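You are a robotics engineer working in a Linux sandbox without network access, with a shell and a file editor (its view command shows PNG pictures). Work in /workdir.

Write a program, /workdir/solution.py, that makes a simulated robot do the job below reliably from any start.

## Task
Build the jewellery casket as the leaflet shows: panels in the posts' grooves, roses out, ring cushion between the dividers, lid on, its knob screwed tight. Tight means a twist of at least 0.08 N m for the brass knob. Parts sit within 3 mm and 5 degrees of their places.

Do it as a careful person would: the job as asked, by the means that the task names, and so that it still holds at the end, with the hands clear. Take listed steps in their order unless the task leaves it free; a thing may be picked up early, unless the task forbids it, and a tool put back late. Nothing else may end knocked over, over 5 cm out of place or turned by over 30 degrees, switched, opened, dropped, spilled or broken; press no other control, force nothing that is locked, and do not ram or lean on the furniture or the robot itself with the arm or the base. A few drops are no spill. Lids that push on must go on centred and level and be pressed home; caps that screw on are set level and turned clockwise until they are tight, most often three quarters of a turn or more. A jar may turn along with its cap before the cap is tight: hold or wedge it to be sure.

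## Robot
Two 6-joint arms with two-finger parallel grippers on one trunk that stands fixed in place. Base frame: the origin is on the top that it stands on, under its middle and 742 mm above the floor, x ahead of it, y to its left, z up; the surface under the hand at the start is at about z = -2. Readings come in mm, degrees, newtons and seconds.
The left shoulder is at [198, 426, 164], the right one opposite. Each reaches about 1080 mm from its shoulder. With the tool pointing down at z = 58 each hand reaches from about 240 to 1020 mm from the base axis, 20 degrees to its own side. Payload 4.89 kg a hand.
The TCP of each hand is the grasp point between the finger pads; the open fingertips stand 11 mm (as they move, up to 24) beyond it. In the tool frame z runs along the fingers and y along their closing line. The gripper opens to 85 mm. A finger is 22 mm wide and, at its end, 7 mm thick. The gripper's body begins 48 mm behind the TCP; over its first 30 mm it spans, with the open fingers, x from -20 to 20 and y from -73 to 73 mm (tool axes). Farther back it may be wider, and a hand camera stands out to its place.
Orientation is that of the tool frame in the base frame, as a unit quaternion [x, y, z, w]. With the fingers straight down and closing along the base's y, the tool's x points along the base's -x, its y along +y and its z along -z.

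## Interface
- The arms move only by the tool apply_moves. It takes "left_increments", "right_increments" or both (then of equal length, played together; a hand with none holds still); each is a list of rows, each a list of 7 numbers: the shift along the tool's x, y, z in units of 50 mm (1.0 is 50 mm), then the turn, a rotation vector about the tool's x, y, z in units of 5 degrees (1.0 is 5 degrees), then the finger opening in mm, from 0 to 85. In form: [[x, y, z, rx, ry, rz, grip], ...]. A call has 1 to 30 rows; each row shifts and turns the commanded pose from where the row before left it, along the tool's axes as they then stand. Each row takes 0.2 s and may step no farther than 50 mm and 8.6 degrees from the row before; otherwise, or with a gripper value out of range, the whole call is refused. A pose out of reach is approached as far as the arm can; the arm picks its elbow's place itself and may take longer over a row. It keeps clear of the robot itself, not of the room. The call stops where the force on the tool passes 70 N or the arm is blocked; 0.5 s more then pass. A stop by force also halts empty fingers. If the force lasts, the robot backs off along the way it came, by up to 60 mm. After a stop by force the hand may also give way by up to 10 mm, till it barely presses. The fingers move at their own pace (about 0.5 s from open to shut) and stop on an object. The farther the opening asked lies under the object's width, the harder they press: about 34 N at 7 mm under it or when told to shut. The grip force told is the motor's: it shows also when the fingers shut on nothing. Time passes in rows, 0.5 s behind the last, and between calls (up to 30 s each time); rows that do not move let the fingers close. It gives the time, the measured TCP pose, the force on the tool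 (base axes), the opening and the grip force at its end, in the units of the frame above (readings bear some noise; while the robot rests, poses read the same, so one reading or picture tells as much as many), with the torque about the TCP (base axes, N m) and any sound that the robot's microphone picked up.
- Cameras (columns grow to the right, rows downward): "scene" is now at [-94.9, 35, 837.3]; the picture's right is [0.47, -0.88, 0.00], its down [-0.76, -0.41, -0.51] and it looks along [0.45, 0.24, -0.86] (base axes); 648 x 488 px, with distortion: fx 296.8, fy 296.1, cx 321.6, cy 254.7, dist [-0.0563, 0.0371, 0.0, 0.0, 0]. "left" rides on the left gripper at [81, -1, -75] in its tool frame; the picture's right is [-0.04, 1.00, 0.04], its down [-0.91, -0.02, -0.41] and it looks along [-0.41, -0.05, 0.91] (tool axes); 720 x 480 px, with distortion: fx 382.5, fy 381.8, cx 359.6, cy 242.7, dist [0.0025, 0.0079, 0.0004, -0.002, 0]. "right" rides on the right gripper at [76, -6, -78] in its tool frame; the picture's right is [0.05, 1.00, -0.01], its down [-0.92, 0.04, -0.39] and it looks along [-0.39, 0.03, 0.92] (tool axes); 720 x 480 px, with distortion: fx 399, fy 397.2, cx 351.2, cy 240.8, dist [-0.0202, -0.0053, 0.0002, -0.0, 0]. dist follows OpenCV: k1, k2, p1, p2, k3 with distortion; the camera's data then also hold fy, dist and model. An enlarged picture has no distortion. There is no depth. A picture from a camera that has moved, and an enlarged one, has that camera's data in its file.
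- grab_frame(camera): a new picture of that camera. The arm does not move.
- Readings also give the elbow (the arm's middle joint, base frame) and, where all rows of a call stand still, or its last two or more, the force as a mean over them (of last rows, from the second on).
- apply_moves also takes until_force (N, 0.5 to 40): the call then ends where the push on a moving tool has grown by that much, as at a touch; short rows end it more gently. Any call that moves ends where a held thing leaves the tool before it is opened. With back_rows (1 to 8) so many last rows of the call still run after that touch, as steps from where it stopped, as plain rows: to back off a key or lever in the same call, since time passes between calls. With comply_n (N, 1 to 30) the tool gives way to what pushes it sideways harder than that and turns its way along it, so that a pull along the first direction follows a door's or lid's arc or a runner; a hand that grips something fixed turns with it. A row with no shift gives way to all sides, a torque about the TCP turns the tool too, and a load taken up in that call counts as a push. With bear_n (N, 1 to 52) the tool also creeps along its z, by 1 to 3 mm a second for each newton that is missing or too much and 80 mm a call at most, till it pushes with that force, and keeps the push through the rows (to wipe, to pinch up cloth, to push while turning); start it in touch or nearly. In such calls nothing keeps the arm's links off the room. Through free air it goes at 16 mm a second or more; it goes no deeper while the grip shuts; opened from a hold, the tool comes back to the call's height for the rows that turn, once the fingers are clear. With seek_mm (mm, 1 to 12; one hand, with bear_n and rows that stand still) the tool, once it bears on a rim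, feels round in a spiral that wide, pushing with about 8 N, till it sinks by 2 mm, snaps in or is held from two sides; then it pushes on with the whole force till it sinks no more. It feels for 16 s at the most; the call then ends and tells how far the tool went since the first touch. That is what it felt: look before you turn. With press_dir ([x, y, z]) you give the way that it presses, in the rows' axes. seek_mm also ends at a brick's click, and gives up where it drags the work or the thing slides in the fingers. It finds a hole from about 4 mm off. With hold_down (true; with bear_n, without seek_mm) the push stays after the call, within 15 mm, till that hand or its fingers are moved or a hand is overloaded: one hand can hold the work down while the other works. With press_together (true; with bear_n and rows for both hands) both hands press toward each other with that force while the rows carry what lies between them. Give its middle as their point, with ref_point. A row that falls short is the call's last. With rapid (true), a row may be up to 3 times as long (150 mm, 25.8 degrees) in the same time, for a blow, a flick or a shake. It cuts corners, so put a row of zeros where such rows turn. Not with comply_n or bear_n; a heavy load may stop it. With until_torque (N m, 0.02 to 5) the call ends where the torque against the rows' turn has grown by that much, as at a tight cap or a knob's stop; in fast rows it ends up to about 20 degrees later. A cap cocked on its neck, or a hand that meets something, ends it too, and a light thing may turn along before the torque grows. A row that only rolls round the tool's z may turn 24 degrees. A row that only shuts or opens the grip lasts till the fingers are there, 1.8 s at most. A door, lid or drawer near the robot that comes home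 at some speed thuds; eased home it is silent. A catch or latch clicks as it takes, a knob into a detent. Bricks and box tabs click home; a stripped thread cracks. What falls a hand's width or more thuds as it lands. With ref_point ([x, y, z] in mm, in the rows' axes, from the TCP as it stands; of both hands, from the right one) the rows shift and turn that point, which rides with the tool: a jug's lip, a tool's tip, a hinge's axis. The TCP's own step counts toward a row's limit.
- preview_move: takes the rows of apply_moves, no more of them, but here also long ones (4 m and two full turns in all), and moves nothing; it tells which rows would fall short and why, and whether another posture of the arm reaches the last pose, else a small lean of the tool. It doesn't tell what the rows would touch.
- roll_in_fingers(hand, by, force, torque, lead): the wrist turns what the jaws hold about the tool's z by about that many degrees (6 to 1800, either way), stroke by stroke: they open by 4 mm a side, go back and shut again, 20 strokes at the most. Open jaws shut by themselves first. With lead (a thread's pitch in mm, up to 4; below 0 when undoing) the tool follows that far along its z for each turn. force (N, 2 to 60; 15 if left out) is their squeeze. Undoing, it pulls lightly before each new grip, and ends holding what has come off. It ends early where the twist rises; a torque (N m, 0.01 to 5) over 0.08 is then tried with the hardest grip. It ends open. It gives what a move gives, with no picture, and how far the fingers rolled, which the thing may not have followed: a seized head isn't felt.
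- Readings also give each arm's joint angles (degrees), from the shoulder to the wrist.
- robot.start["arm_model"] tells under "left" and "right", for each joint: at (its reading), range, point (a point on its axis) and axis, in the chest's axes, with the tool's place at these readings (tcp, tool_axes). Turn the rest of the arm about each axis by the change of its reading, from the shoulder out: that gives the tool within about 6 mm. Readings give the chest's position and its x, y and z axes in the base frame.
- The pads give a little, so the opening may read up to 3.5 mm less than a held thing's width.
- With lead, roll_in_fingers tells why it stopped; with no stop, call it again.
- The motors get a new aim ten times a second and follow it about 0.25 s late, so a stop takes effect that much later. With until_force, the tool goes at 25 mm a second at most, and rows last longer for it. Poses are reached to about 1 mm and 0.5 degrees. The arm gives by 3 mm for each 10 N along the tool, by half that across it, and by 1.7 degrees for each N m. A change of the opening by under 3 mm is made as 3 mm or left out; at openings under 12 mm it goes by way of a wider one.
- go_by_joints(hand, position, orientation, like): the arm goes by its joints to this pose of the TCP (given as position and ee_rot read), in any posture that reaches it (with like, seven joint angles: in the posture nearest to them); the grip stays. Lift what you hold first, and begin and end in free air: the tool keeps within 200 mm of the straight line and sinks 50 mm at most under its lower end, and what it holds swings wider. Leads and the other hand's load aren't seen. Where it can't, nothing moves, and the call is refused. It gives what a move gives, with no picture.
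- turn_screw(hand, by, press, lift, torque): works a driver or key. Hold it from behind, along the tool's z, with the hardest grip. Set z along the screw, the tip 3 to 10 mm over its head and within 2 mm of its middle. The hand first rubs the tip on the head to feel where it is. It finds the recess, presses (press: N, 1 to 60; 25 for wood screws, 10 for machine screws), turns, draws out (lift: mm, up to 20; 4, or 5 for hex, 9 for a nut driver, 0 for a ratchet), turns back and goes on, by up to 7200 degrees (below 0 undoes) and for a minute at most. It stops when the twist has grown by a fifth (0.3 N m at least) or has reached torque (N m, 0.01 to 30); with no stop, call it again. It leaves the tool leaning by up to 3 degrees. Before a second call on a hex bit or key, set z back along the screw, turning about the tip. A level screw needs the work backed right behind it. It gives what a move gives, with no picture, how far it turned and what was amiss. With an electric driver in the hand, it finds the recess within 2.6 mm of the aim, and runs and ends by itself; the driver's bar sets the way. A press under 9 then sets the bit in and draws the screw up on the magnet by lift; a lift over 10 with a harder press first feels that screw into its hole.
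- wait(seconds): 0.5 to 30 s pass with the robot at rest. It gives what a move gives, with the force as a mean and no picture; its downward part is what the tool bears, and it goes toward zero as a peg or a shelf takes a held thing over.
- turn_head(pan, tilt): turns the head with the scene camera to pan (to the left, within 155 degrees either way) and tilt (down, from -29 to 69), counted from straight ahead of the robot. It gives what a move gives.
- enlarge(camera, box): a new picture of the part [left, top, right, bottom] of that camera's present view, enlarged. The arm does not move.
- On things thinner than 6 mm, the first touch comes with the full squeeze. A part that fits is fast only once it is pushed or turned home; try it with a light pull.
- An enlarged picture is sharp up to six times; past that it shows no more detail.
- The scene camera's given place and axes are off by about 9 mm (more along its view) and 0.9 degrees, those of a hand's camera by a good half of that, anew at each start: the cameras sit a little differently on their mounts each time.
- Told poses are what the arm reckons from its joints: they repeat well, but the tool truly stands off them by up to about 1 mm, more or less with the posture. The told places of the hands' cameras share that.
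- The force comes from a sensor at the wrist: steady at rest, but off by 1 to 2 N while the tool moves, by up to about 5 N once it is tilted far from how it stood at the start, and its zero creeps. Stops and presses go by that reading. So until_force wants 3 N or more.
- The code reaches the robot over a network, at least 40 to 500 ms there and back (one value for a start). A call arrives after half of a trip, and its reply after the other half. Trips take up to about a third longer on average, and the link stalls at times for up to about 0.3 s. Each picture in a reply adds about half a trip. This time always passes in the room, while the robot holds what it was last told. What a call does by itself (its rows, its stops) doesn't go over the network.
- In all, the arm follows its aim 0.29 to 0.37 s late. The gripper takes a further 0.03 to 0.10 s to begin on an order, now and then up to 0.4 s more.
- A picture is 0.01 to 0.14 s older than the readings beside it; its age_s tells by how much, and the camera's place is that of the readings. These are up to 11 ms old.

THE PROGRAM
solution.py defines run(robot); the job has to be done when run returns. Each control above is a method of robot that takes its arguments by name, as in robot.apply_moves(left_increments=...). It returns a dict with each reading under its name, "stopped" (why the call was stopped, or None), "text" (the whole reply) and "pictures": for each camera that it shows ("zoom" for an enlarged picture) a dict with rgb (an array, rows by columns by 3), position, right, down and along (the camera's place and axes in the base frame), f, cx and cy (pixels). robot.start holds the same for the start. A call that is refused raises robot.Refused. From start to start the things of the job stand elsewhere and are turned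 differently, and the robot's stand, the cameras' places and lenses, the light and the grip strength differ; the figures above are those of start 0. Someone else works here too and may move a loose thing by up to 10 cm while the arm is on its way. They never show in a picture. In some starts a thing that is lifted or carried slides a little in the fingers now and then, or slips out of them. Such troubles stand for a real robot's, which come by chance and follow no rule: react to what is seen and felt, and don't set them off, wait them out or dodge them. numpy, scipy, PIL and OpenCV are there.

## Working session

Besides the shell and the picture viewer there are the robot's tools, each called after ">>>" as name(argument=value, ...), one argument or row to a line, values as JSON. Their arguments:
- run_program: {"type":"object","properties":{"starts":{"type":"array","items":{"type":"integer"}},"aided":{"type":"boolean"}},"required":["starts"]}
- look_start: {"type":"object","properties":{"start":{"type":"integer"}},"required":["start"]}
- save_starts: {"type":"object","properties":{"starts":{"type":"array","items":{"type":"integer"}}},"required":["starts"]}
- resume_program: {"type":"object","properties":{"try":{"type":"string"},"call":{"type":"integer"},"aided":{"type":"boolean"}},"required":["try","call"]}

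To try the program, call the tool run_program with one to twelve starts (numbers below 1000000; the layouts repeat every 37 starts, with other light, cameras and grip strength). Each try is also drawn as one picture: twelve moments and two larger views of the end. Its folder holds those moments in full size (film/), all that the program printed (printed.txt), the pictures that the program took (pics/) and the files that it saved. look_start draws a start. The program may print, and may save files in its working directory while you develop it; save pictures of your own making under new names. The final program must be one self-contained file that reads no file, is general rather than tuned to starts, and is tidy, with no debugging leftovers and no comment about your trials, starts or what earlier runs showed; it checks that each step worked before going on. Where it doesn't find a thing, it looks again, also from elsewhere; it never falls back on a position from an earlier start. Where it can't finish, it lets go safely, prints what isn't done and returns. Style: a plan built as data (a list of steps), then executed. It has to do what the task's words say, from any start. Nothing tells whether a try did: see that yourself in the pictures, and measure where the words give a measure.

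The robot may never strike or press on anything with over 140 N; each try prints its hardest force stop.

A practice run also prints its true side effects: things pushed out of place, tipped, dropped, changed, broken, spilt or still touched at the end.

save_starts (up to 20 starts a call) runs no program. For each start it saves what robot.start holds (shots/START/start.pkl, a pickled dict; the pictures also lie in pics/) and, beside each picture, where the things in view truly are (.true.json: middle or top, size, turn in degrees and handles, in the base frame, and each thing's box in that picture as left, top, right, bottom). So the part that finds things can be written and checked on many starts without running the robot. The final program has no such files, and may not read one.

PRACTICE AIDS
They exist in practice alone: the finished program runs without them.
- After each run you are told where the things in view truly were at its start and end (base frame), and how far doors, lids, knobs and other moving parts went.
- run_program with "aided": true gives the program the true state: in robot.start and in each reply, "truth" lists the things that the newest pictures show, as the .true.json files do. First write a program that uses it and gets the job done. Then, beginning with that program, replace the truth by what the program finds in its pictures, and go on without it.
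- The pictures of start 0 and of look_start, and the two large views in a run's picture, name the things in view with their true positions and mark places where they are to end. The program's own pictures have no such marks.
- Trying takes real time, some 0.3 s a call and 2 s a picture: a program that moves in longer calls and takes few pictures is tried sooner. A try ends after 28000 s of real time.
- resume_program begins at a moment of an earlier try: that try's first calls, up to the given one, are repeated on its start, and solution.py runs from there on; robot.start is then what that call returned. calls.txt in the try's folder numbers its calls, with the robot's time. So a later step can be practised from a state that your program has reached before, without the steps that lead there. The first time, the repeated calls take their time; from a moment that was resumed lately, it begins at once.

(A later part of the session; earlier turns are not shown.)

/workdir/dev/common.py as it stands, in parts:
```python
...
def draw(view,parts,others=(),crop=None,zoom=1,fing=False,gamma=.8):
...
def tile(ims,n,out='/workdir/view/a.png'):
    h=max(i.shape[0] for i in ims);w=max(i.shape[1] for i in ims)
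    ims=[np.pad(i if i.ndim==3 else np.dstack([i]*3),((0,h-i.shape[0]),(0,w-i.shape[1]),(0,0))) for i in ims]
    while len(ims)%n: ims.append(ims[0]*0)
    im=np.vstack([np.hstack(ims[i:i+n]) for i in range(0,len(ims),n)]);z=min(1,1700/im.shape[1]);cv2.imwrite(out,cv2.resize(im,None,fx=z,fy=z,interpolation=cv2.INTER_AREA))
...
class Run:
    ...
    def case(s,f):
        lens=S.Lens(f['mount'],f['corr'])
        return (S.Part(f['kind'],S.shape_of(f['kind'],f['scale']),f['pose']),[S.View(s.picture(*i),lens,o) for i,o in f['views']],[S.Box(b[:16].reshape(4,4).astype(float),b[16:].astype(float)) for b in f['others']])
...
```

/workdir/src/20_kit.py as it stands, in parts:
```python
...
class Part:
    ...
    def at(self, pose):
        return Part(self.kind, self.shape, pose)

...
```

```bash
cd /workdir && cat src/30_vision.py src/40_finding.py
```

```text
# ---------------------------------------------------------------------------- pictures

class View:
    """A hand camera's picture, with the hand's pose and opening at that moment."""

    def __init__(self, picture, lens, opening):
        self.lens, self.opening = lens, opening
        self.rgb = np.asarray(picture["rgb"])
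        self.size = np.array(self.rgb.shape[1::-1])
        self.told = frame(picture["position"], picture["along"], picture["right"])
        self.focal = np.array([picture["f"], picture.get("fy") or picture["f"]], float)
        self.centre = np.array([picture["cx"], picture["cy"]], float)
        self.dist = np.array(picture.get("dist", np.zeros(5)), float)
        self.matrix = np.array([[self.focal[0], 0, self.centre[0]],
                                [0, self.focal[1], self.centre[1]], [0, 0, 1]])

    @property
    def pose(self):
        return self.told @ self.lens.correction

    @property
    def eye(self):
        return self.pose[:3, 3]

    @property
    def tool(self):
        return self.told @ inverse(self.lens.mount)

    def fingers(self):
        return [box.moved(self.tool) for box in finger_boxes(self.opening)]

    def project(self, points, pose=None):
        local = carry(inverse(self.pose if pose is None else pose), points)
        depth = np.maximum(local[..., 2], 1.0)
        x, y = np.clip(local[..., 0] / depth, -9, 9), np.clip(local[..., 1] / depth, -9, 9)
        k1, k2, p1, p2, k3 = self.dist
        r2 = np.minimum(x * x + y * y, 2.2)
        gain = 1 + r2 * (k1 + r2 * (k2 + r2 * k3))
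        bent = [x * gain + 2 * p1 * x * y + p2 * (r2 + 2 * x * x),
                y * gain + 2 * p2 * x * y + p1 * (r2 + 2 * y * y)]
        return np.stack(bent, -1) * self.focal + self.centre

    def on_level(self, pixels, z):
        """Where the rays through these pixels meet the level plane at z."""
        pixels = np.asarray(pixels, float).reshape(-1, 1, 2)
        flat = cv2.undistortPoints(pixels, self.matrix, self.dist)[:, 0]
        rays = np.c_[flat, np.ones(len(flat))] @ self.pose[:3, :3].T
        return self.eye + rays * (z - self.eye[2]) / rays[:, 2:]

    def frames(self, points, border=4):
        pixels = self.project(points)
        return ((pixels > border) & (pixels < self.size - 1 - border)).all(-1)

    def shows(self, points, boxes=()):
        """Which points are in the picture and hidden neither by the fingers nor by the boxes."""
        seen, eye = self.frames(points), self.eye
        for box in [finger.grown(np.array([1.0, 0.3, 1.0])) for finger in self.fingers()] + list(boxes):
            if seen.any():
                seen[seen] = ~box.hides(eye, points[seen])
        return seen

    def colours(self, points):
        """The picture's colours at an array of points."""
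        pixels = self.project(points).astype(np.float32)
        rows = pixels.reshape(len(pixels), -1, 2)
        found = cv2.remap(self.rgb, rows, None, cv2.INTER_LINEAR, borderMode=cv2.BORDER_REPLICATE)
        return found.reshape(*pixels.shape[:-1], 3).astype(np.float32)

    def covered(self, boxes):
        """The mask of the pixels that these boxes cover."""
        mask = np.zeros(self.rgb.shape[:2], np.uint8)
        for box in boxes:
            cv2.fillConvexPoly(mask, cv2.convexHull(np.round(self.project(box.corners())).astype(np.int32)), 1)
        return mask > 0

    @cached_property
    def tones(self):
        """The picture's tones, counted from those of the blue work board."""
        tones = tones_of(cv2.GaussianBlur(self.rgb.astype(np.float32), (0, 0), 0.8))
        some = tones[::4, ::4].reshape(-1, 3)
        bluest = np.argsort(some[:, 1] - some[:, 2])[len(some) // 40:len(some) // 14]
        return tones - np.median(some[bluest], 0)


def tones_of(rgb):
    """Brightness, redness and blueness, as logarithms: shade changes only the first."""
    red, green, blue = np.moveaxis(np.log(rgb + 10.0), -1, 0)
    return np.stack([(red + green + blue) / 3, red - green, blue - green], -1)


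@dataclass
class Lens:
    """Where a hand camera is told to sit on the tool, and how it truly stands off that."""
    mount: np.ndarray
    correction: np.ndarray


# ---------------------------------------------------------------------------- edge fitting

def outline(part, view, others):
    """The part's edge points that the view shows, with the direction along and across each."""
    edges, rotation = part.shape.edges, part.pose[:3, :3].T
    points = carry(part.pose, edges[:, :3])
    along, face, other, outward = (edges[:, i:i + 3] @ rotation for i in (3, 6, 9, 12))
    radius, change = edges[:, 15:16], edges[:, 16]
    sight = unit(view.eye - points)
    across = unit(np.cross(along, sight))
    front, other_front = dot(face, sight) > 0, dot(other, sight) > 0
    crease = (front & other_front)[:, None]
    across *= np.where(dot(across, np.where(crease, outward, face + other)) < 0, -1, 1)[:, None]
    keep = (front | other_front) & (np.abs(dot(along, sight)) < 0.97)
    keep &= ~crease[:, 0] | (radius[:, 0] < 0.9)
    blockers = [box.grown(-0.1) for box in part.boxes()] + list(others)
    keep[keep] = view.shows((points + 0.5 * sight)[keep], blockers)
    points = points + radius * (np.where(crease, unit(face + other), across) - face - other)
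    return points[keep], along[keep], across[keep], change[keep]


class Profiles:
    """How sharply one picture changes on short lines across a part's expected edges."""

    def __init__(self, part, view, others, reach):
        self.points, along, self.across, change = outline(part, view, others)
        self.count = len(self.points)
        if not self.count:
            return
        self.pixel = np.median((self.points - view.eye) @ view.pose[:3, 2]) / view.focal[0]
        self.step = max(self.pixel / 2, 0.06)
        steps = int(np.ceil(reach / self.step)) + 6
        self.offsets = np.arange(-steps, steps + 1) * self.step
        lines = self.points[:, None] + self.across[:, None] * self.offsets[:, None]
        spread = np.linspace(-1, 1, 5)[:, None] * max(0.7, 1.5 * self.pixel)
        tones = tones_of(view.colours(lines[:, :, None] + along[:, None, None] * spread).mean(2))
        slope = ndimage.gaussian_filter1d(tones, 1.5, axis=1, order=1) * 6
        self.strength = np.select([change[:, None] == DARKER, change[:, None] == PALER],
                                  [-slope[..., 0], -slope[..., 0] - 1.5 * slope[..., 2]],
                                  length(slope * (1.0, 1.6, 1.0)))

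    def peaks(self, expected, window):
        """The offset and strength of the best edge near the expected offset on each line."""
        s = self.strength
        crest = (s[:, 1:-1] >= s[:, :-2]) & (s[:, 1:-1] > s[:, 2:]) & (s[:, 1:-1] > 0.06)
        nearness = np.exp(-0.5 * ((self.offsets[1:-1] - expected[:, None]) / max(window, self.pixel)) ** 2)
        best = (crest * np.minimum(s[:, 1:-1], 0.7) * nearness).argmax(1)
        rows = np.arange(self.count)
        before, peak, after = s[rows, best], s[rows, best + 1], s[rows, best + 2]
        between = np.clip((before - after) / (2 * (before - 2 * peak + after) - 1e-9), -0.5, 0.5)
        return self.offsets[best + 1] + between * self.step, peak * crest[rows, best]

    def expected(self, change):
        return dot(carry(change, self.points) - self.points, self.across)

    def agreement(self, change):
        """For each line, how clear an edge lies just where the moved part would have it: 0 to 1."""
        expected = self.expected(change)
        found, strength = self.peaks(expected, 0.4)
        miss = (found - expected) / max(0.3, 0.7 * self.pixel)
        return np.clip(strength / 0.2, 0, 1) * np.exp(-0.5 * miss ** 2)


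@dataclass
class Fit:
    pose: np.ndarray
    score: float      # the share of the expected edges that the pictures bear out
    worst: float      # that share in the poorest picture


def fit_edges(part, views, others, slack, windows=(1.5, 0.8, 0.4), anchor=None):
    """Moves the part's pose till its edges lie on those in the views.

    slack tells how far the pose may be off the anchor, as six_of does, about the part's middle."""
    to_middle = shift(z=part.size[2] / 2)
    anchor = (part.pose if anchor is None else anchor) @ to_middle
    stiffness = np.diag(1 / np.square(slack))
    lines, change = [], np.eye(4)
    for window in windows:
        part = part.at(change @ part.pose)
        lines = [Profiles(part, view, others, 2 * window) for view in views]
        lines = [line for line in lines if line.count]
        if not lines:
            return Fit(part.pose, 0.0, 0.0)
        start = middle = part.pose @ to_middle
        change = np.eye(4)
        for narrowing in (1.0, 1.0, 0.7, 0.5, 0.4):
            normal, pull = stiffness.copy(), -stiffness @ six_of(inverse(anchor) @ middle)
            for line in lines:
                expected = line.expected(change)
                found, strength = line.peaks(expected, window * max(narrowing, 0.7))
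                noise = np.hypot(0.1, 0.4 * line.pixel)
                miss = found - expected
                weight = np.clip(strength / 0.4, 0, 1) ** 2 / (4 * noise ** 2)
                weight /= (1 + (miss / max(window * narrowing, 2 * noise)) ** 2) ** 2
                across = line.across @ middle[:3, :3]
                rows = np.c_[across, np.radians(np.cross(carry(inverse(start), line.points), across))]
                normal += rows.T @ (rows * weight[:, None])
                pull += rows.T @ (miss * weight)
            middle = middle @ motion(np.linalg.solve(normal, pull))
            change = middle @ inverse(start)
    agreements = [line.agreement(change) for line in lines]
    score = np.concatenate(agreements).mean()
    return Fit(trued(change @ part.pose), score, min([score] + [each.mean() for each in agreements if len(each) > 20]))
# ---------------------------------------------------------------------------- finding things

UPRIGHT = (4, 4, 1.5, 0.3, 0.3, 8)    # slack of a part that stands on the board
ANY_WAY = (4, 4, 4, 8, 8, 8)


def ramp(values, low, high):
    return np.clip((values - low) / (high - low), 0, 1)


def reddish(view):
    return ramp(view.tones[..., 1], 0.14, 0.34)


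def deep_red(view):
    return ramp(view.tones[..., 1], 0.28, 0.44)


def wooden(view):
    return deep_red(view) * ramp(view.tones[..., 2], -0.1, -0.22)


def blue_or_red(view):
    return np.maximum(ramp(view.tones[..., 2] - view.tones[..., 1], -0.26, -0.14), deep_red(view) / 2)


def brassy(view):
    return ramp(view.tones[..., 1], 0.08, 0.18) * ramp(view.tones[..., 2], -0.42, -0.58)


class Chart:
    """A level grid onto which pictures are laid, so that what lies at its height comes out sharp."""

    def __init__(self, pose, size, cell=1.0):
        self.cell = cell
        self.cells = tuple(int(side / cell) for side in size)
        self.pose = pose @ shift(-size[0] / 2, -size[1] / 2)

    def lay(self, view, image, z):
        """Lays an image that is rid of distortion onto the grid at height z."""
        plane = (inverse(view.pose) @ self.pose @ shift(z=z))[:3, [0, 1, 3]] * (self.cell, self.cell, 1)
        return cv2.warpPerspective(image, view.matrix @ plane, self.cells,
                                   flags=cv2.INTER_LINEAR | cv2.WARP_INVERSE_MAP)

    def cut(self, views, colour, z, known=()):
        """How much of a colour the views agree on at height z, leaving out the known boxes."""
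        total = 0
        for view in views:
            free = 1.0 - view.covered([box.grown(1.0) for box in view.fingers() + list(known)])
            image = np.dstack([colour(view) * free, free]).astype(np.float32)
            total = total + self.lay(view, cv2.undistort(image, view.matrix, view.dist), z)
        return total[..., 0] / np.maximum(total[..., 1], min(len(views), 1.5))

    def spot(self, column, row, yaw=0.0):
        return self.pose @ shift(column * self.cell, row * self.cell) @ turn(Z, yaw)

    def matches(self, field, size, border, yaws, most=8):
        """The best places of a rectangle that is high in the field, with a low border."""
        radius = int((length(np.divide(size, 2) + border) + 1) / self.cell)
        x, y = np.meshgrid(*[np.arange(-radius, radius + 1) * self.cell] * 2)
        best, best_yaw = np.full(field.shape, -9.0), np.zeros(field.shape)
        for yaw in yaws:
            c, s = turn(Z, yaw)[:2, 0]
            outside = np.maximum(np.abs(c * x + s * y) - size[0] / 2, np.abs(c * y - s * x) - size[1] / 2)
            inner = ramp(outside, self.cell / 2, -self.cell / 2)
            ring = ramp(outside - border, self.cell / 2, -self.cell / 2) - inner
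            kernel = (inner / inner.sum() - ring / ring.sum()).astype(np.float32)
            score = cv2.filter2D(field, -1, kernel, borderType=cv2.BORDER_CONSTANT)
            best_yaw[score > best] = yaw
            best = np.maximum(best, score)
        found = []
        for _ in range(most):
            row, column = np.unravel_index(best.argmax(), best.shape)
            found.append((best[row, column], self.spot(column, row, best_yaw[row, column])))
            cv2.circle(best, (int(column), int(row)), int(12 / self.cell), -9.0, -1)
        return found


def find_board(view):
    """Roughly, the pose of the blue work board's middle, or None."""
    chart = Chart(shift(*view.eye[:2], BOARD_THICKNESS / 2), (1300, 1300), 8.0)
    score, pose = chart.matches(chart.cut([view], blue_or_red, 0), BOARD, 24, range(-90, 90, 2), 1)[0]
    log("board match", score, P(pose))  #DEV
    return pose if score > 0.3 else None


def find_lid(chart, views, scale, known):
    """The lid's pose, by its pale inlay in red wood, or None. The chart lies at the lid's foot."""
    field = chart.cut(views, deep_red, SIZE["lid"][2] * scale, known)
    score, pose = chart.matches(-field, np.multiply(INLAY, scale), 9, range(0, 180, 3), 1)[0]
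    log("lid match", score)  #DEV
    return pose if score > 0.35 else None


def find_plinth(chart, views, scale):
    """The plinth's pose, by the wood round its lining, or None. The chart lies at the plinth's foot."""
    field = chart.cut(views, wooden, (DECK + 3) * scale)
    size = np.multiply((PAD_EDGES[2], PAD_HALF_WIDTH), 2 * scale)
    score, pose = chart.matches(-field, size, 15, range(-90, 90, 2), 1)[0]
    log("plinth match", score)  #DEV
    return pose if score > 0.35 else None


def nearest(views, point, count=7):
    return sorted(views, key=lambda view: length(view.eye - point))[:count]


def top_colour(part, views, colour):
    """How much of the colour the views show on the part's top, in its poorest fifth."""
    size = part.size
    long_side = (X, Y)[int(size[1] > size[0])] * size * (0.5 if part.kind in ("post", "knob") else 0.95)
    points = carry(part.pose, np.linspace(-0.5, 0.5, 25)[:, None] * long_side + Z * (size[2] - 0.5))
    total, count = np.zeros(25), np.zeros(25)
    for view in views:
        seen = view.shows(points)
        columns, rows = np.round(view.project(points[seen])).astype(int).T
        total[seen] += colour(view)[rows, columns]
        count += seen
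    return (total / np.maximum(count, 1)).reshape(5, 5).mean(1).min()


def rose_side(part, views, others):
    """Above zero if the panel's +y face is the pale one with the roses, and not the pink lining."""
    size, paleness = part.size, []
    x, z = np.meshgrid(np.linspace(-0.42, 0.42, 24) * size[0], np.linspace(0.1, 0.9, 9) * size[2])
    for side in (1, -1):
        points = carry(part.pose, np.c_[x.ravel(), np.full(x.size, side * (size[1] / 2 + 0.2)), z.ravel()])
        pale = []
        for view in views:
            facing = unit(view.eye - points) @ part.pose[:3, 1] * side > 0.2
            columns, rows = np.round(view.project(points[facing & view.shows(points, others)])).astype(int).T
            tones = view.tones[rows, columns]
            pale += list(tones @ (0.3, -1.0, -1.0))
        paleness.append(np.percentile(pale, 60) if len(pale) > 10 else -0.15)
    log("rose", np.round(paleness, 2))  #DEV
    return paleness[0] - paleness[1]


def fit_any_turn(part, views, others, slack, windows=(2.0, 1.0, 0.5)):
    """Like fit_edges, but tries a post's grooves on all four sides."""
    fit = fit_edges(part, views, others, slack, windows)
    if part.kind != "post":
        return fit
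    turned = [part.at(fit.pose @ turn(Z, yaw)) for yaw in (0, 90, 180, 270)]
    fits = [fit_edges(each, views, others, slack, windows[-2:]) for each in turned]
    log("grooves", [round(fit.score, 2) for fit in fits])  #DEV
    return max(fits, key=lambda fit: fit.score)


def find_standing(chart, views, model, count, known):
    """Up to count parts like the model that stand upright on the chart."""
    kind, size = model.kind, model.size
    colour = brassy if kind == "knob" else reddish
    yaws = {"post": range(0, 90, 6), "knob": [0]}.get(kind, range(0, 180, 2))
    field = chart.cut(views, colour, size[2] - (3.5 if kind in ("cushion", "knob") else 1.0), known)
    found = []
    for score, pose in chart.matches(field, size[:2] * (0.85 if kind == "knob" else 1), 4, yaws, 14):
        part = model.at(pose)
        if score < 0.15 or len(found) == count:
            break
        if any(other.hull().distance(part.middle) < 6 for other in found) or top_colour(part, views, colour) < 0.4:
            continue
        others = list(known) + [box for other in found for box in other.boxes()]
        fit = fit_any_turn(part, views, others, UPRIGHT)
        part.pose = fit.pose
        cover = top_colour(part, views, colour)
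        log("standing", kind, "match %.2f fit %.2f cover %.2f" % (score, fit.score, cover), P(part.pose))  #DEV
        if fit.score > 0.42 and cover > 0.75:
            found.append(part)
    return found


# ---------------------------------------------------------------------------- calibration

def sight_inlay(lid, view):
    """The view, points of the inlay's rim on the unscaled lid, their pixels and the rim's normals
    there; None if the view does not show the inlay near where the lid is thought to be."""
    chart = Chart(lid.pose, (300, 200), 1.5)
    field = -chart.cut([view], deep_red, lid.size[2])
    trials = [(*chart.matches(field, np.multiply(INLAY, scale), 6, range(-8, 9, 2), 1)[0], scale)
              for scale in lid.shape.scale * np.arange(0.85, 1.16, 0.03)]
    _, pose, scale = max(trials, key=lambda trial: trial[0])
    seen = Part("lid", shape_of("lid", scale), raised(pose, lid.size[2] - SIZE["lid"][2] * scale))
    seen.shape.edges = seen.shape.edges[seen.shape.edges[:, 16] == DARKER]
    fit = fit_edges(seen, [view], (), (8, 8, 12, 4, 4, 4), (3.0, 1.5, 0.8))
    log("inlay", scale, fit.score, P(fit.pose))  #DEV
    if fit.score < 0.75:
        return None
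    lines = Profiles(seen.at(fit.pose), view, (), 1.0)
    offsets, strength = lines.peaks(np.zeros(lines.count), 0.5)
    clear = (strength > 0.2) & (np.abs(offsets) < max(0.5, lines.pixel))
    points, across = lines.points[clear], lines.across[clear]
    return (view, carry(inverse(fit.pose), points) / scale,
            view.project(points + across * offsets[clear, None]),
            unit(view.project(points + across) - view.project(points)))


def calibrate(lid, sightings):
    """The camera's correction, the lid's pose and the kit's scale that best explain the
    sightings (view, points, pixels, normals), and each view's error in pixels."""
    def misses(x):
        pose = lid.pose @ motion(x[6:12])
        return [dot(view.project(carry(pose, points * x[12]), view.told @ motion(x[:6])) - pixels, normals)
                for view, points, pixels, normals in sightings]

    def residuals(x):
        return np.concatenate(misses(x) + [x[:3] / 6, x[3:6] / 0.6])

    x = least_squares(residuals, np.r_[np.zeros(12), lid.shape.scale], loss="soft_l1", x_scale="jac").x
    errors = np.array([np.sqrt(np.mean(miss ** 2)) for miss in misses(x)])
    return motion(x[:6]), lid.pose @ motion(x[6:12]), x[12], errors
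```

```bash
cd /workdir && cat dev/hooks.py dev/common.py tools/build.py tools/lg.sh tools/tr.sh tools/ed.py dev/x_drop.py; ls runs | tail -30
```

```text
# ---- dev hooks
import pickle as _pk, base64 as _b64, zlib as _zl, traceback as _tb, sys as _sys
np.set_printoptions(suppress=True, precision=2, linewidth=200)
_D = dict(n=0, t=0.0, f=None, rec=None, fits=None, quiet=False)
def log(*a):
    if _D['f'] is None: _D['f'] = open('log.txt', 'w')
    print('[%d %.0f]' % (_D['n'], _D['t']), *[round(float(x), 3) if isinstance(x, float) else x for x in a], file=_D['f'], flush=True)
def P(T): return '(%.1f %.1f %.1f yaw %.1f tilt %.1f)' % (*T[:3, 3], heading(T[:3, 0]), angle_between(T[:3, 2], Z))
def ROUND(T):
    R = np.eye(4); R[:3, :3] = np.round(T[:3, :3]); return R if abs(np.linalg.det(R) - 1) < .01 else np.eye(4)
def _dump(name, x):
    if _D.get(name) is None: _D[name] = open(name + '.pkl', 'wb')
    _pk.dump(x, _D[name]); _D[name].flush()
def _slim(r):
    r = dict(r); r['pictures'] = {c: {k: v for k, v in p.items() if k != 'rgb'} for c, p in r.get('pictures', {}).items()}; return r
class Recorder:
    def __init__(s, robot):
        s._r = robot; s.start = robot.start; s.Refused = robot.Refused; _dump('rec', (0, 'start', {}, _slim(robot.start)))
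    def __getattr__(s, name):
        def call(**kw):
            _D['n'] += 1
            try: r = getattr(s._r, name)(**kw)
            except s.Refused as e:
                _dump('rec', (_D['n'], name, kw, str(e))); raise
            _D['t'] = r.get('time', _D['t'])
            for c, p in r.get('pictures', {}).items(): p['id'] = (_D['n'], c)
            _dump('rec', (_D['n'], name, kw, _slim(r)))
            if r.get('stopped') and 'asked' not in r['stopped']: log('STOPPED', r['stopped'])
            for l in r.get('text', '').splitlines():
                if any(w in l.lower() for w in ('sound', 'heard', 'micro')): log('SOUND', l)
            return r
        return call
_vi = View.__init__
def _view_init(s, picture, lens, opening): _vi(s, picture, lens, opening); s.id = picture.get('id')
View.__init__ = _view_init
_fe = fit_edges
def fit_edges(part, views, others, slack, *a, **k):
    f = _fe(part, views, others, slack, *a, **k)
    fr = _sys._getframe(1); tag = fr.f_back.f_code.co_name + '.' + fr.f_code.co_name
    if len(views) < 8:
        _dump('fits', dict(n=_D['n'], tag=tag, kind=part.kind, scale=part.shape.scale, pose=part.pose, views=[(v.id, v.opening) for v in views], mount=views[0].lens.mount, corr=views[0].lens.correction,
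                       others=np.array([np.r_[b.pose.ravel(), b.half] for b in others], np.float32), slack=slack, a=a, k=k, out=f.pose, score=f.score, worst=f.worst))
    return f
_RESUME = None
class _Stop(BaseException): pass
def skipped(b, number, name):
    if _RESUME and number < 4 and not b.troubles:
        st = _pk.loads(_zl.decompress(_b64.b64decode(_RESUME)))
        b.arm.lens.mount, b.arm.lens.correction, b.arm.aim, b.arm.asked = st['arm']
        b.bench = Bench(st['board'], st['scale']); b.bench.plinth.pose = st['plinth']
        b.bench.loose = [b.bench.part(k, p) for k, p in st['loose']]
        for seat, p in zip(b.bench.seats, st['seats']): seat.part = None if p is None else b.bench.part(seat.kind, p)
        return number < 3 or not st.get('views')
    if not b.troubles or number in (3, 11): log('==== PLAN', number, name)
def checkpoint(b, kind, views=()):
    B = b.bench; number = _D['step'] = _D.get('step', 0) + 1
    log('==== STEP', number, kind)
    _dump('state', dict(number=number, n=_D['n'], arm=(b.arm.lens.mount, b.arm.lens.correction, b.arm.aim, b.arm.asked), scale=B.scale, plinth=B.plinth.pose, board=B.board,
          loose=[(p.kind, p.pose) for p in B.loose], seats=[s.part and s.part.pose for s in B.seats], views=[(v.id, v.opening) for v in views]))
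    if number >= _STOP: raise _Stop
_run = run
def run(robot):
    if 'left' not in robot.start.get('pictures', {}) or 'arm_model' not in robot.start:
        for c in ('left', 'right'): robot.start.setdefault('pictures', {}).update(robot.grab_frame(camera=c)['pictures'])
        robot.start.setdefault('arm_model', {'left': {'point': [[60, 420, 0]]}, 'right': {'point': [[60, -420, 0]]}})
    try: _run(robot)
    except _Stop: pass
_STOP = 45
import sys,glob,pickle,types,json,time
sys.path.insert(0,'/workdir/dev')
import numpy as np,cv2
np.set_printoptions(suppress=True,precision=2,linewidth=170)
S=types.ModuleType('sol');sys.modules['sol']=S
for f in sorted(glob.glob('/workdir/src/[0-9]*.py')): exec(compile(open(f).read(),f,'exec'),S.__dict__)
def draw(view,parts,others=(),crop=None,zoom=1,fing=False,gamma=.8):
    im=(255*(view.rgb[:,:,::-1]/255.)**gamma).astype(np.uint8)
    o=np.zeros(2)
    if crop is not None:
        px=view.project(np.vstack([p.hull().corners() for p in parts]));c=(px.min(0)+px.max(0))/2;h=max((px.max(0)-px.min(0)).max()/2*1.25,20)
        zoom=crop/(2*h);o=c-h;im=cv2.warpAffine(im,np.array([[zoom,0,-o[0]*zoom],[0,zoom,-o[1]*zoom]]),(crop,crop),flags=cv2.INTER_CUBIC)
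    else: im=cv2.warpAffine(im,np.array([[zoom,0,0],[0,zoom,0.]]),(int(720*zoom),int(480*zoom)),flags=cv2.INTER_CUBIC)
    for p in parts:
        oth=list(others)+[b for q in parts if q is not p for b in q.boxes()]
        pts=S.outline(p,view,oth)[0]
        for q in (view.project(pts)-o)*zoom: cv2.circle(im,tuple(np.round(q*16).astype(int).tolist()),8,(0,255,0),-1,cv2.LINE_AA,4)
    if fing:
        for b in view.fingers(): cv2.polylines(im,[cv2.convexHull(np.round((view.project(b.corners())-o)*zoom).astype(np.int32))],True,(0,255,255),1)
    return im
def tile(ims,n,out='/workdir/view/a.png'):
    h=max(i.shape[0] for i in ims);w=max(i.shape[1] for i in ims)
    ims=[np.pad(i if i.ndim==3 else np.dstack([i]*3),((0,h-i.shape[0]),(0,w-i.shape[1]),(0,0))) for i in ims]
    while len(ims)%n: ims.append(ims[0]*0)
    im=np.vstack([np.hstack(ims[i:i+n]) for i in range(0,len(ims),n)]);z=min(1,1700/im.shape[1]);cv2.imwrite(out,cv2.resize(im,None,fx=z,fy=z,interpolation=cv2.INTER_AREA))
NAMES={'corner post':'post','long rose panel':'long panel','short rose panel':'short panel','divider':'divider','ring cushion':'cushion','casket lid':'lid','brass knob':'knob','casket plinth':'plinth'}
def loadall(path):
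    out=[];f=open(path,'rb')
    while True:
        try: out.append(pickle.load(f))
        except EOFError: return out
class Run:
    def __init__(s,name):
        s.dir='/workdir/runs/'+name;s.rec={r[0]:r for r in loadall(s.dir+'/rec.pkl')}
        s.files=dict(zip([n for n,r in s.rec.items() if r[1] in('grab_frame','enlarge') and isinstance(r[3],dict)][::-1],sorted(glob.glob(s.dir+'/pics/*.png'),key=lambda f:-int(f.split('/')[-1].split('_')[0]))))
        try: s.fits=loadall(s.dir+'/fits.pkl')
        except FileNotFoundError: s.fits=[]
    def picture(s,n,cam):
        p=dict(s.rec[n][3]['pictures'][cam]);p['rgb']=cv2.imread(s.files[n])[:,:,::-1].copy();return p
    def case(s,f):
        lens=S.Lens(f['mount'],f['corr'])
        return (S.Part(f['kind'],S.shape_of(f['kind'],f['scale']),f['pose']),[S.View(s.picture(*i),lens,o) for i,o in f['views']],[S.Box(b[:16].reshape(4,4).astype(float),b[16:].astype(float)) for b in f['others']])
S.log=print;S.P=lambda T:'(%.1f %.1f %.1f yaw %.1f tilt %.1f)' % (*T[:3, 3], S.heading(T[:3, 0]), S.angle_between(T[:3, 2], S.Z))
def states(R): return loadall(R.dir+'/state.pkl')
def bench_of(st):
    B=S.Bench(st['board'],st['scale']);B.plinth.pose=st['plinth'];B.loose=[B.part(k,p) for k,p in st['loose']]
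    for seat,p in zip(B.seats,st['seats']): seat.part=None if p is None else B.part(seat.kind,p)
    return B
def survey_of(name,which=-1):
    """bench and views of a survey"""
    R=Run(name);sts=states(R);sv=[s for s in sts if s.get('views')]
    if sv: st=sv[which];ids=st['views']
    else:
        ends=[int(l[1:].split()[0]) for l in open(R.dir+'/log.txt') if '] survey [' in l];n=ends[which]
        st=next(s for s in sts if s['n']>=n);ids=[((k,'left'),0.) for k in sorted(R.files) if k<=n][-15:]
    lens=S.Lens(*st['arm'][:2])
    return R,bench_of(st),[S.View(R.picture(*i),lens,o) for i,o in ids]
"""build.py [final] [stop=N] [resume=RUN:STEP] [extra=file]"""
import sys,glob,re,pickle,base64,zlib
opt=dict(a.split('=') if '=' in a else (a,1) for a in sys.argv[1:])
src='\n\n'.join(open(f).read() for f in sorted(glob.glob('/workdir/src/[0-9]*.py')))
if 'final' in opt: src=''.join(l for l in src.splitlines(True) if not l.rstrip().endswith('#DEV'))
else:
    src+='\n\n'+open('/workdir/dev/hooks.py').read()
    if 'stop' in opt: src+='_STOP = %s\n'%opt['stop']
    if 'resume' in opt:
        run,step=opt['resume'].split(':');f=open(f'/workdir/runs/{run}/state.pkl','rb')
        while (st:=pickle.load(f))['number']!=int(step): pass
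        src+='_RESUME = %r\n'%base64.b64encode(zlib.compress(pickle.dumps(st)));print('resume at call',st['n'])
    if 'extra' in opt: src+=open(opt['extra']).read()
compile(src,'solution.py','exec');open('/workdir/solution.py','w').write(src);print(len(src.splitlines()),'lines')
#!/bin/bash
# lg.sh RUN [from-pattern] [n]
grep -v "grooves \[np\|inlay\|standing\|rose \[" /workdir/runs/$1/log.txt | cut -c1-${W:-160} | sed -n "/${2:-STEP 0}/,\$p" | head -${3:-60}
#!/bin/bash
# tr.sh RUN pattern [before] [after]
grep -m1 -B${3:-14} -A${4:-0} "$2" /workdir/runs/$1/log.txt | grep -v "grooves \[np\|inlay\|standing\|rose \[\|opened" | cut -c1-${W:-150}
def sub(path,*pairs):
    p='/workdir/'+path;s=open(p).read()
    for a,b in zip(pairs[::2],pairs[1::2]):
        assert s.count(a)>=1,(path,a);s=s.replace(a,b)
    open(p,'w').write(s)
def block(path,start,end,new):
    """replace from the line containing start up to (not incl.) end"""
    p='/workdir/'+path;s=open(p).read();i=s.index(start);j=s.index(end,i+1) if end else len(s)
    open(p,'w').write(s[:i]+new+s[j:])

def _drop(b, kind, degrees):
    arm, bench = b.arm, b.bench
    if kind in _D: return
    _D[kind] = 1
    rng = np.random.default_rng(int(bench.board[0, 3] * 10) + len(kind))
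    parts = [p for p in bench.loose if p.kind == kind]; part = parts[rng.integers(len(parts))]
    b.pick(Move(part, bench.picks(arm, part)[0], None, None, 0))
    arm.rise(14)
    axis = part.pose[:3, 0] * rng.choice((-1, 1)) if kind in BOARDS else turn(Z, rng.uniform(0, 360))[:3, 0]
    c = part.at(arm.pose @ b.hold).middle
    arm.feel(shift(*c) @ turn(axis, degrees) @ shift(*-c) @ arm.pose, 5, 6)
    arm.grip(b.grasp.width + 14); b.let_go()
PLAN[4:] = [('drop', _drop, k, d) for k, d in (('knob', 25), ('post', 20), ('long panel', 16), ('divider', 20))] + [('s', Builder.survey), ('drop', _drop, 'short panel', 16), ('s', Builder.survey), ('w', Builder.withdraw)]
010_start4
010_start5
010_start6
010_start8
011_start0
011_start10
011_start2
011_start3
011_start4
011_start5
011_start8
012_start2
013_start11
013_start12
013_start15
013_start16
013_start17
013_start18
013_start19
013_start20
013_start21
013_start22
013_start28
013_start36
015_start17
015_start23
015_start24
015_start25
015_start27
015_start7
```

```bash
cd /workdir && grep -n "stuck" runs/015_start17/log.txt | head; tools/tr.sh 015_start17 stuck 24 2; echo; tools/tr.sh 011_start10 stuck 20 2
```

```text
115:[176 222] TROUBLE the long panel is stuck
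[138 164] measure post 0.81 0.81 [ 0.04  0.84 -0.14 -0.12  0.03  0.06] (310.0 330.7 -1.0 yaw 91.8 tilt 0.1)
[141 169] settle 2 0.69 [ 0.44 -0.19 -0.13 -0.13  0.29  0.01]
[142 172] feel 32.5 of 32.1 False 4.0 [ 0.2  0.2 -0.1] [-0.05  0.04 -0.02] [ 0.65 -0.28 -0.27  0.01]
[143 174] gripped 17.1 [0.5 0.4 0.5] [ 0.65 -0.28  0.37 -0.04 -0.27  0.01]
[144 176] feel -16.3 of -16.0 False 5.0 [ 0.3 -0.2 -0.7] [-0.05 -0.02  0.01] [-0.11  0.3   0.    0.  ]
[146 176] measure post 0.87 0.87 [-0.48  0.12 -0.06 -0.14 -0.79 -0.  ] (310.2 330.5 15.4 yaw 91.8 tilt 0.9)
[146 176] hold [ 0.68  0.27 -0.31  0.14 -0.52  0.  ] loose 0.91 [-1.39  0.27  1.6   0.38  0.56  0.57]
[148 180] feel 1.6 of 1.9 False 5 [ 0.5 -0.3  0.3] [-0.06 -0.07  0.  ] [ 0.23 -0.61 -0.07  0.09]
[151 186] ==== PLAN 6 drop
[160 196] measure long panel 0.71 0.52 [ 0.03  0.66 -0.06  0.11  0.07  0.27] (682.2 400.7 -0.9 yaw -145.6 tilt 0.1)
[163 201] settle 2 0.18 [-0.09 -0.09 -0.09 -0.11  0.07 -0.11]
[164 205] feel 32.6 of 32.1 False 4.0 [ 0.3 -0.1  0.4] [-0.03  0.05 -0.01] [ 0.11 -0.56  0.07 -0.11]
[165 206] gripped 4.1 [-0.7  2.3  0.6] [ 0.05 -0.11  0.31 -0.22  0.04 -0.  ]
[166 207] feel -0.1 of -16.0 True 5.0 [-0.3  0.7  0. ] [0.03 0.04 0.05] [0.04 0.11 0.03 0.  ]
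[167 209] twist 0.2 of 12.1 True [0.4 0.3 0.8] [ 0.    0.08 -0.16]
[168 210] feel -0.1 of -16.0 True 6.0 [0.1 0.2 0.4] [-0.01  0.07  0.08] [0.   0.   0.   0.11]
[169 211] twist 0.3 of 3.0 True [0.8 0.4 0.2] [-0.04  0.11 -0.21]
[170 212] feel -0.1 of -15.9 True 7.0 [0.5 0.4 0.3] [-0.03  0.15  0.11] [0.   0.   0.   0.25]
[171 214] twist 0.7 of -6.0 True [ 0.7  0.  -0.2] [-0.02  0.09  0.18]
[172 215] feel 0.0 of -15.8 True 8.0 [0.3 0.2 0.2] [-0.02  0.14 -0.11] [ 0.22  0.03  0.   -0.14]
[173 217] twist 0.7 of 3.0 True [ 0.4 -0.2  0.3] [ 0.04  0.07 -0.15]
[174 218] feel -0.1 of -15.8 True 9.0 [-0.3  0.7 -0.2] [-0.01  0.09  0.07] [0.03 0.14 0.   0.22]
[176 222] TROUBLE the long panel is stuck
[176 222] ==== PLAN 3 find the parts
[221 261] ==== STEP 2 survey

[403 624] ==== PLAN 6 slide the short panels into the grooves, roses out
[403 624] ==== STEP 7 short panel
[409 624] MOVE short panel (500.2 501.0 5.3 yaw 52.4 tilt 0.4) pitch 0 cost 1.6 (487.3 283.0 22.7 yaw -49.7 tilt 0.0) True
[419 638] measure post 0.90 0.90 [-0.34  0.41  0.    0.01  0.11  0.54] (519.6 243.6 10.3 yaw 130.6 tilt 0.2)
[419 638] measure post 0.95 0.95 [-0.15 -0.21  0.01  0.06 -0.   -0.14] (454.6 321.4 9.8 yaw -140.0 tilt 0.2)
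[419 638] fitting 0.125 -0.56 -0.468 [ 0.02  0.23  0.21  0.04 -0.93 -0.19 -0.19 -0.93]
[427 649] measure short panel 0.79 0.63 [ 0.55  0.23  0.25 -0.19 -0.02 -0.18] (500.3 501.6 4.9 yaw 52.3 tilt 0.2)
[429 654] settle 1 0.44 [-0.07  0.3  -0.23  0.07  0.02  0.3 ]
[430 658] feel 33.3 of 32.2 False 4.0 [-0.2  0.1  0.3] [ 0.05  0.01 -0.02] [-0.04  0.02  0.07 -0.21]
[431 660] gripped 4.0 [-0.8  0.7  0.6] [-0.05  0.16  0.87 -0.09  0.07 -0.21]
[432 662] feel -0.1 of 0.0 False 8.0 [-2.9  5.   0.1] [-0.06  0.03 -0.81] [-0.45  0.94 -0.31 -1.76]
[433 664] feel -0.2 of -15.9 True 5.0 [ 0.1 -0.4 -0.2] [ 0.06 -0.04 -0.63] [-0.4   0.89 -0.38 -2.52]
[434 665] feel -0.1 of -15.7 True 5.0 [-0.7 -0.1  0. ] [ 0.05 -0.02 -0.63] [-0.26 -0.93 -0.31 -0.14]
[435 667] feel -0.1 of 0.4 False 8.0 [-3.4  3.9 -0.3] [-0.07  0.03 -0.89] [-0.54  1.36 -0.05 -0.15]
[436 669] feel -0.2 of -15.5 True 5.0 [ 0.7 -0.6  0.1] [ 0.12  0.07 -0.64] [-0.41  0.37 -0.09 -0.62]
[437 671] feel 0.3 of 0.7 True 8.0 [-0.5  2.  -0.3] [-0.09  0.02 -0.77] [ 0.48 -3.24  0.19  1.88]
[438 672] feel -0.1 of -15.6 True 5.0 [-0.2 -0.6 -0.3] [ 0.   -0.03 -0.65] [ 0.54 -3.28  0.04  1.52]
[439 675] feel 0.1 of 0.5 False 8.0 [-2.5  3.1  2.6] [ 0.09  0.05 -0.97] [ 0.12  0.41  0.17 -0.11]
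[440 676] feel -0.1 of -15.6 True 5.0 [-0.4  0.2  0.5] [ 0.09 -0.   -0.73] [ 0.19  0.13 -0.08 -0.36]
[442 680] TROUBLE the short panel is stuck
[446 690] TROUBLE the hand fell short of its aim
```

```bash
cd /workdir && cat dev/show.py; for r in 015_start23 015_start24 015_start27 013_start16; do echo == $r; grep -B3 "not where" runs/$r/log.txt | cut -c1-170 | head -20; done
```

```text
"""show.py RUN n[,n..] [kind]: overlays of the fits made at these calls"""
from common import *
R=Run(sys.argv[1]);ns=[int(x) for x in sys.argv[2].split(',')];ims=[]
for f in R.fits:
    if f['n'] in ns and (len(sys.argv)<4 or sys.argv[3] in f['kind']):
        part,views,others=R.case(f);ims+=[draw(v,[part.at(f['out'])],others) for v in views];print(f['n'],f['tag'],f['kind'],round(f['score'],2))
tile(ims[:9],min(3,len(ims)) if len(ims)!=4 else 2)
== 015_start23
[169 200] opened 17.9 [-0.8 -0.2 -0.8]
[170 202] ==== PLAN 7 drop
[181 213] measure divider 0.62 0.29 [-0.44  0.54  0.13  0.07 -0.   -0.03] (512.3 503.5 2.0 yaw -130.3 tilt 0.1)
[181 213] TROUBLE the divider is not where it was thought to be
== 015_start24
[238 351] survey ['lid', 'cushion', 'post', 'post', 'post', 'long panel', 'short panel', 'short panel', 'divider']
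[238 351] ==== PLAN 9 drop
[247 369] measure short panel 0.63 0.30 [-0.43  0.17  0.13 -0.12 -0.01 -0.1 ] (568.5 492.1 -0.0 yaw -138.2 tilt 0.1)
[247 369] TROUBLE the short panel is not where it was thought to be
== 015_start27
[100 112] survey ['lid', 'cushion', 'post', 'post', 'post', 'post', 'long panel', 'long panel', 'short panel', 'short panel', 'divider', 'divider', 'knob']
[100 112] ==== PLAN 4 drop
[115 132] measure knob 0.58 0.33 [-0.44  0.08  0.09 -0.    0.    1.03] (140.6 149.5 1.8 yaw -133.5 tilt 0.0)
[115 132] TROUBLE the knob is not where it was thought to be
== 013_start16
[590 703] measure long panel 0.92 0.89 [-0.33 -0.33  0.02 -0.   -0.01  0.  ] (455.9 198.6 18.1 yaw -138.7 tilt 0.1)
[590 703] fitting 0.238 0.0 -0.0 [ 0.77 -0.29 -0.3   0.77  0.    0.    0.    0.  ]
[598 711] measure divider 0.69 0.32 [-0.32  0.5   0.13  0.01 -0.02 -0.08] (491.4 501.5 -0.0 yaw -138.7 tilt 0.0)
[598 711] TROUBLE the divider is not where it was thought to be
```

```bash
cd /workdir/dev && cat > t1.py <<'E'
from common import *
ims=[]
for r,n in (('015_start17',160),('015_start23',181),('015_start24',247),('015_start27',115)):
    R=Run(r)
    for f in R.fits:
        if f['n']==n:
            part,views,others=R.case(f);ims+=[draw(v,[part.at(f['out'])],others) for v in views];print(f['n'],f['tag'],f['kind'],round(f['score'],2))
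tile(ims,2)
E
python t1.py
```

```text
160 pick.measure long panel 0.71
181 pick.measure divider 0.62
247 pick.measure short panel 0.63
115 pick.measure knob 0.58
```

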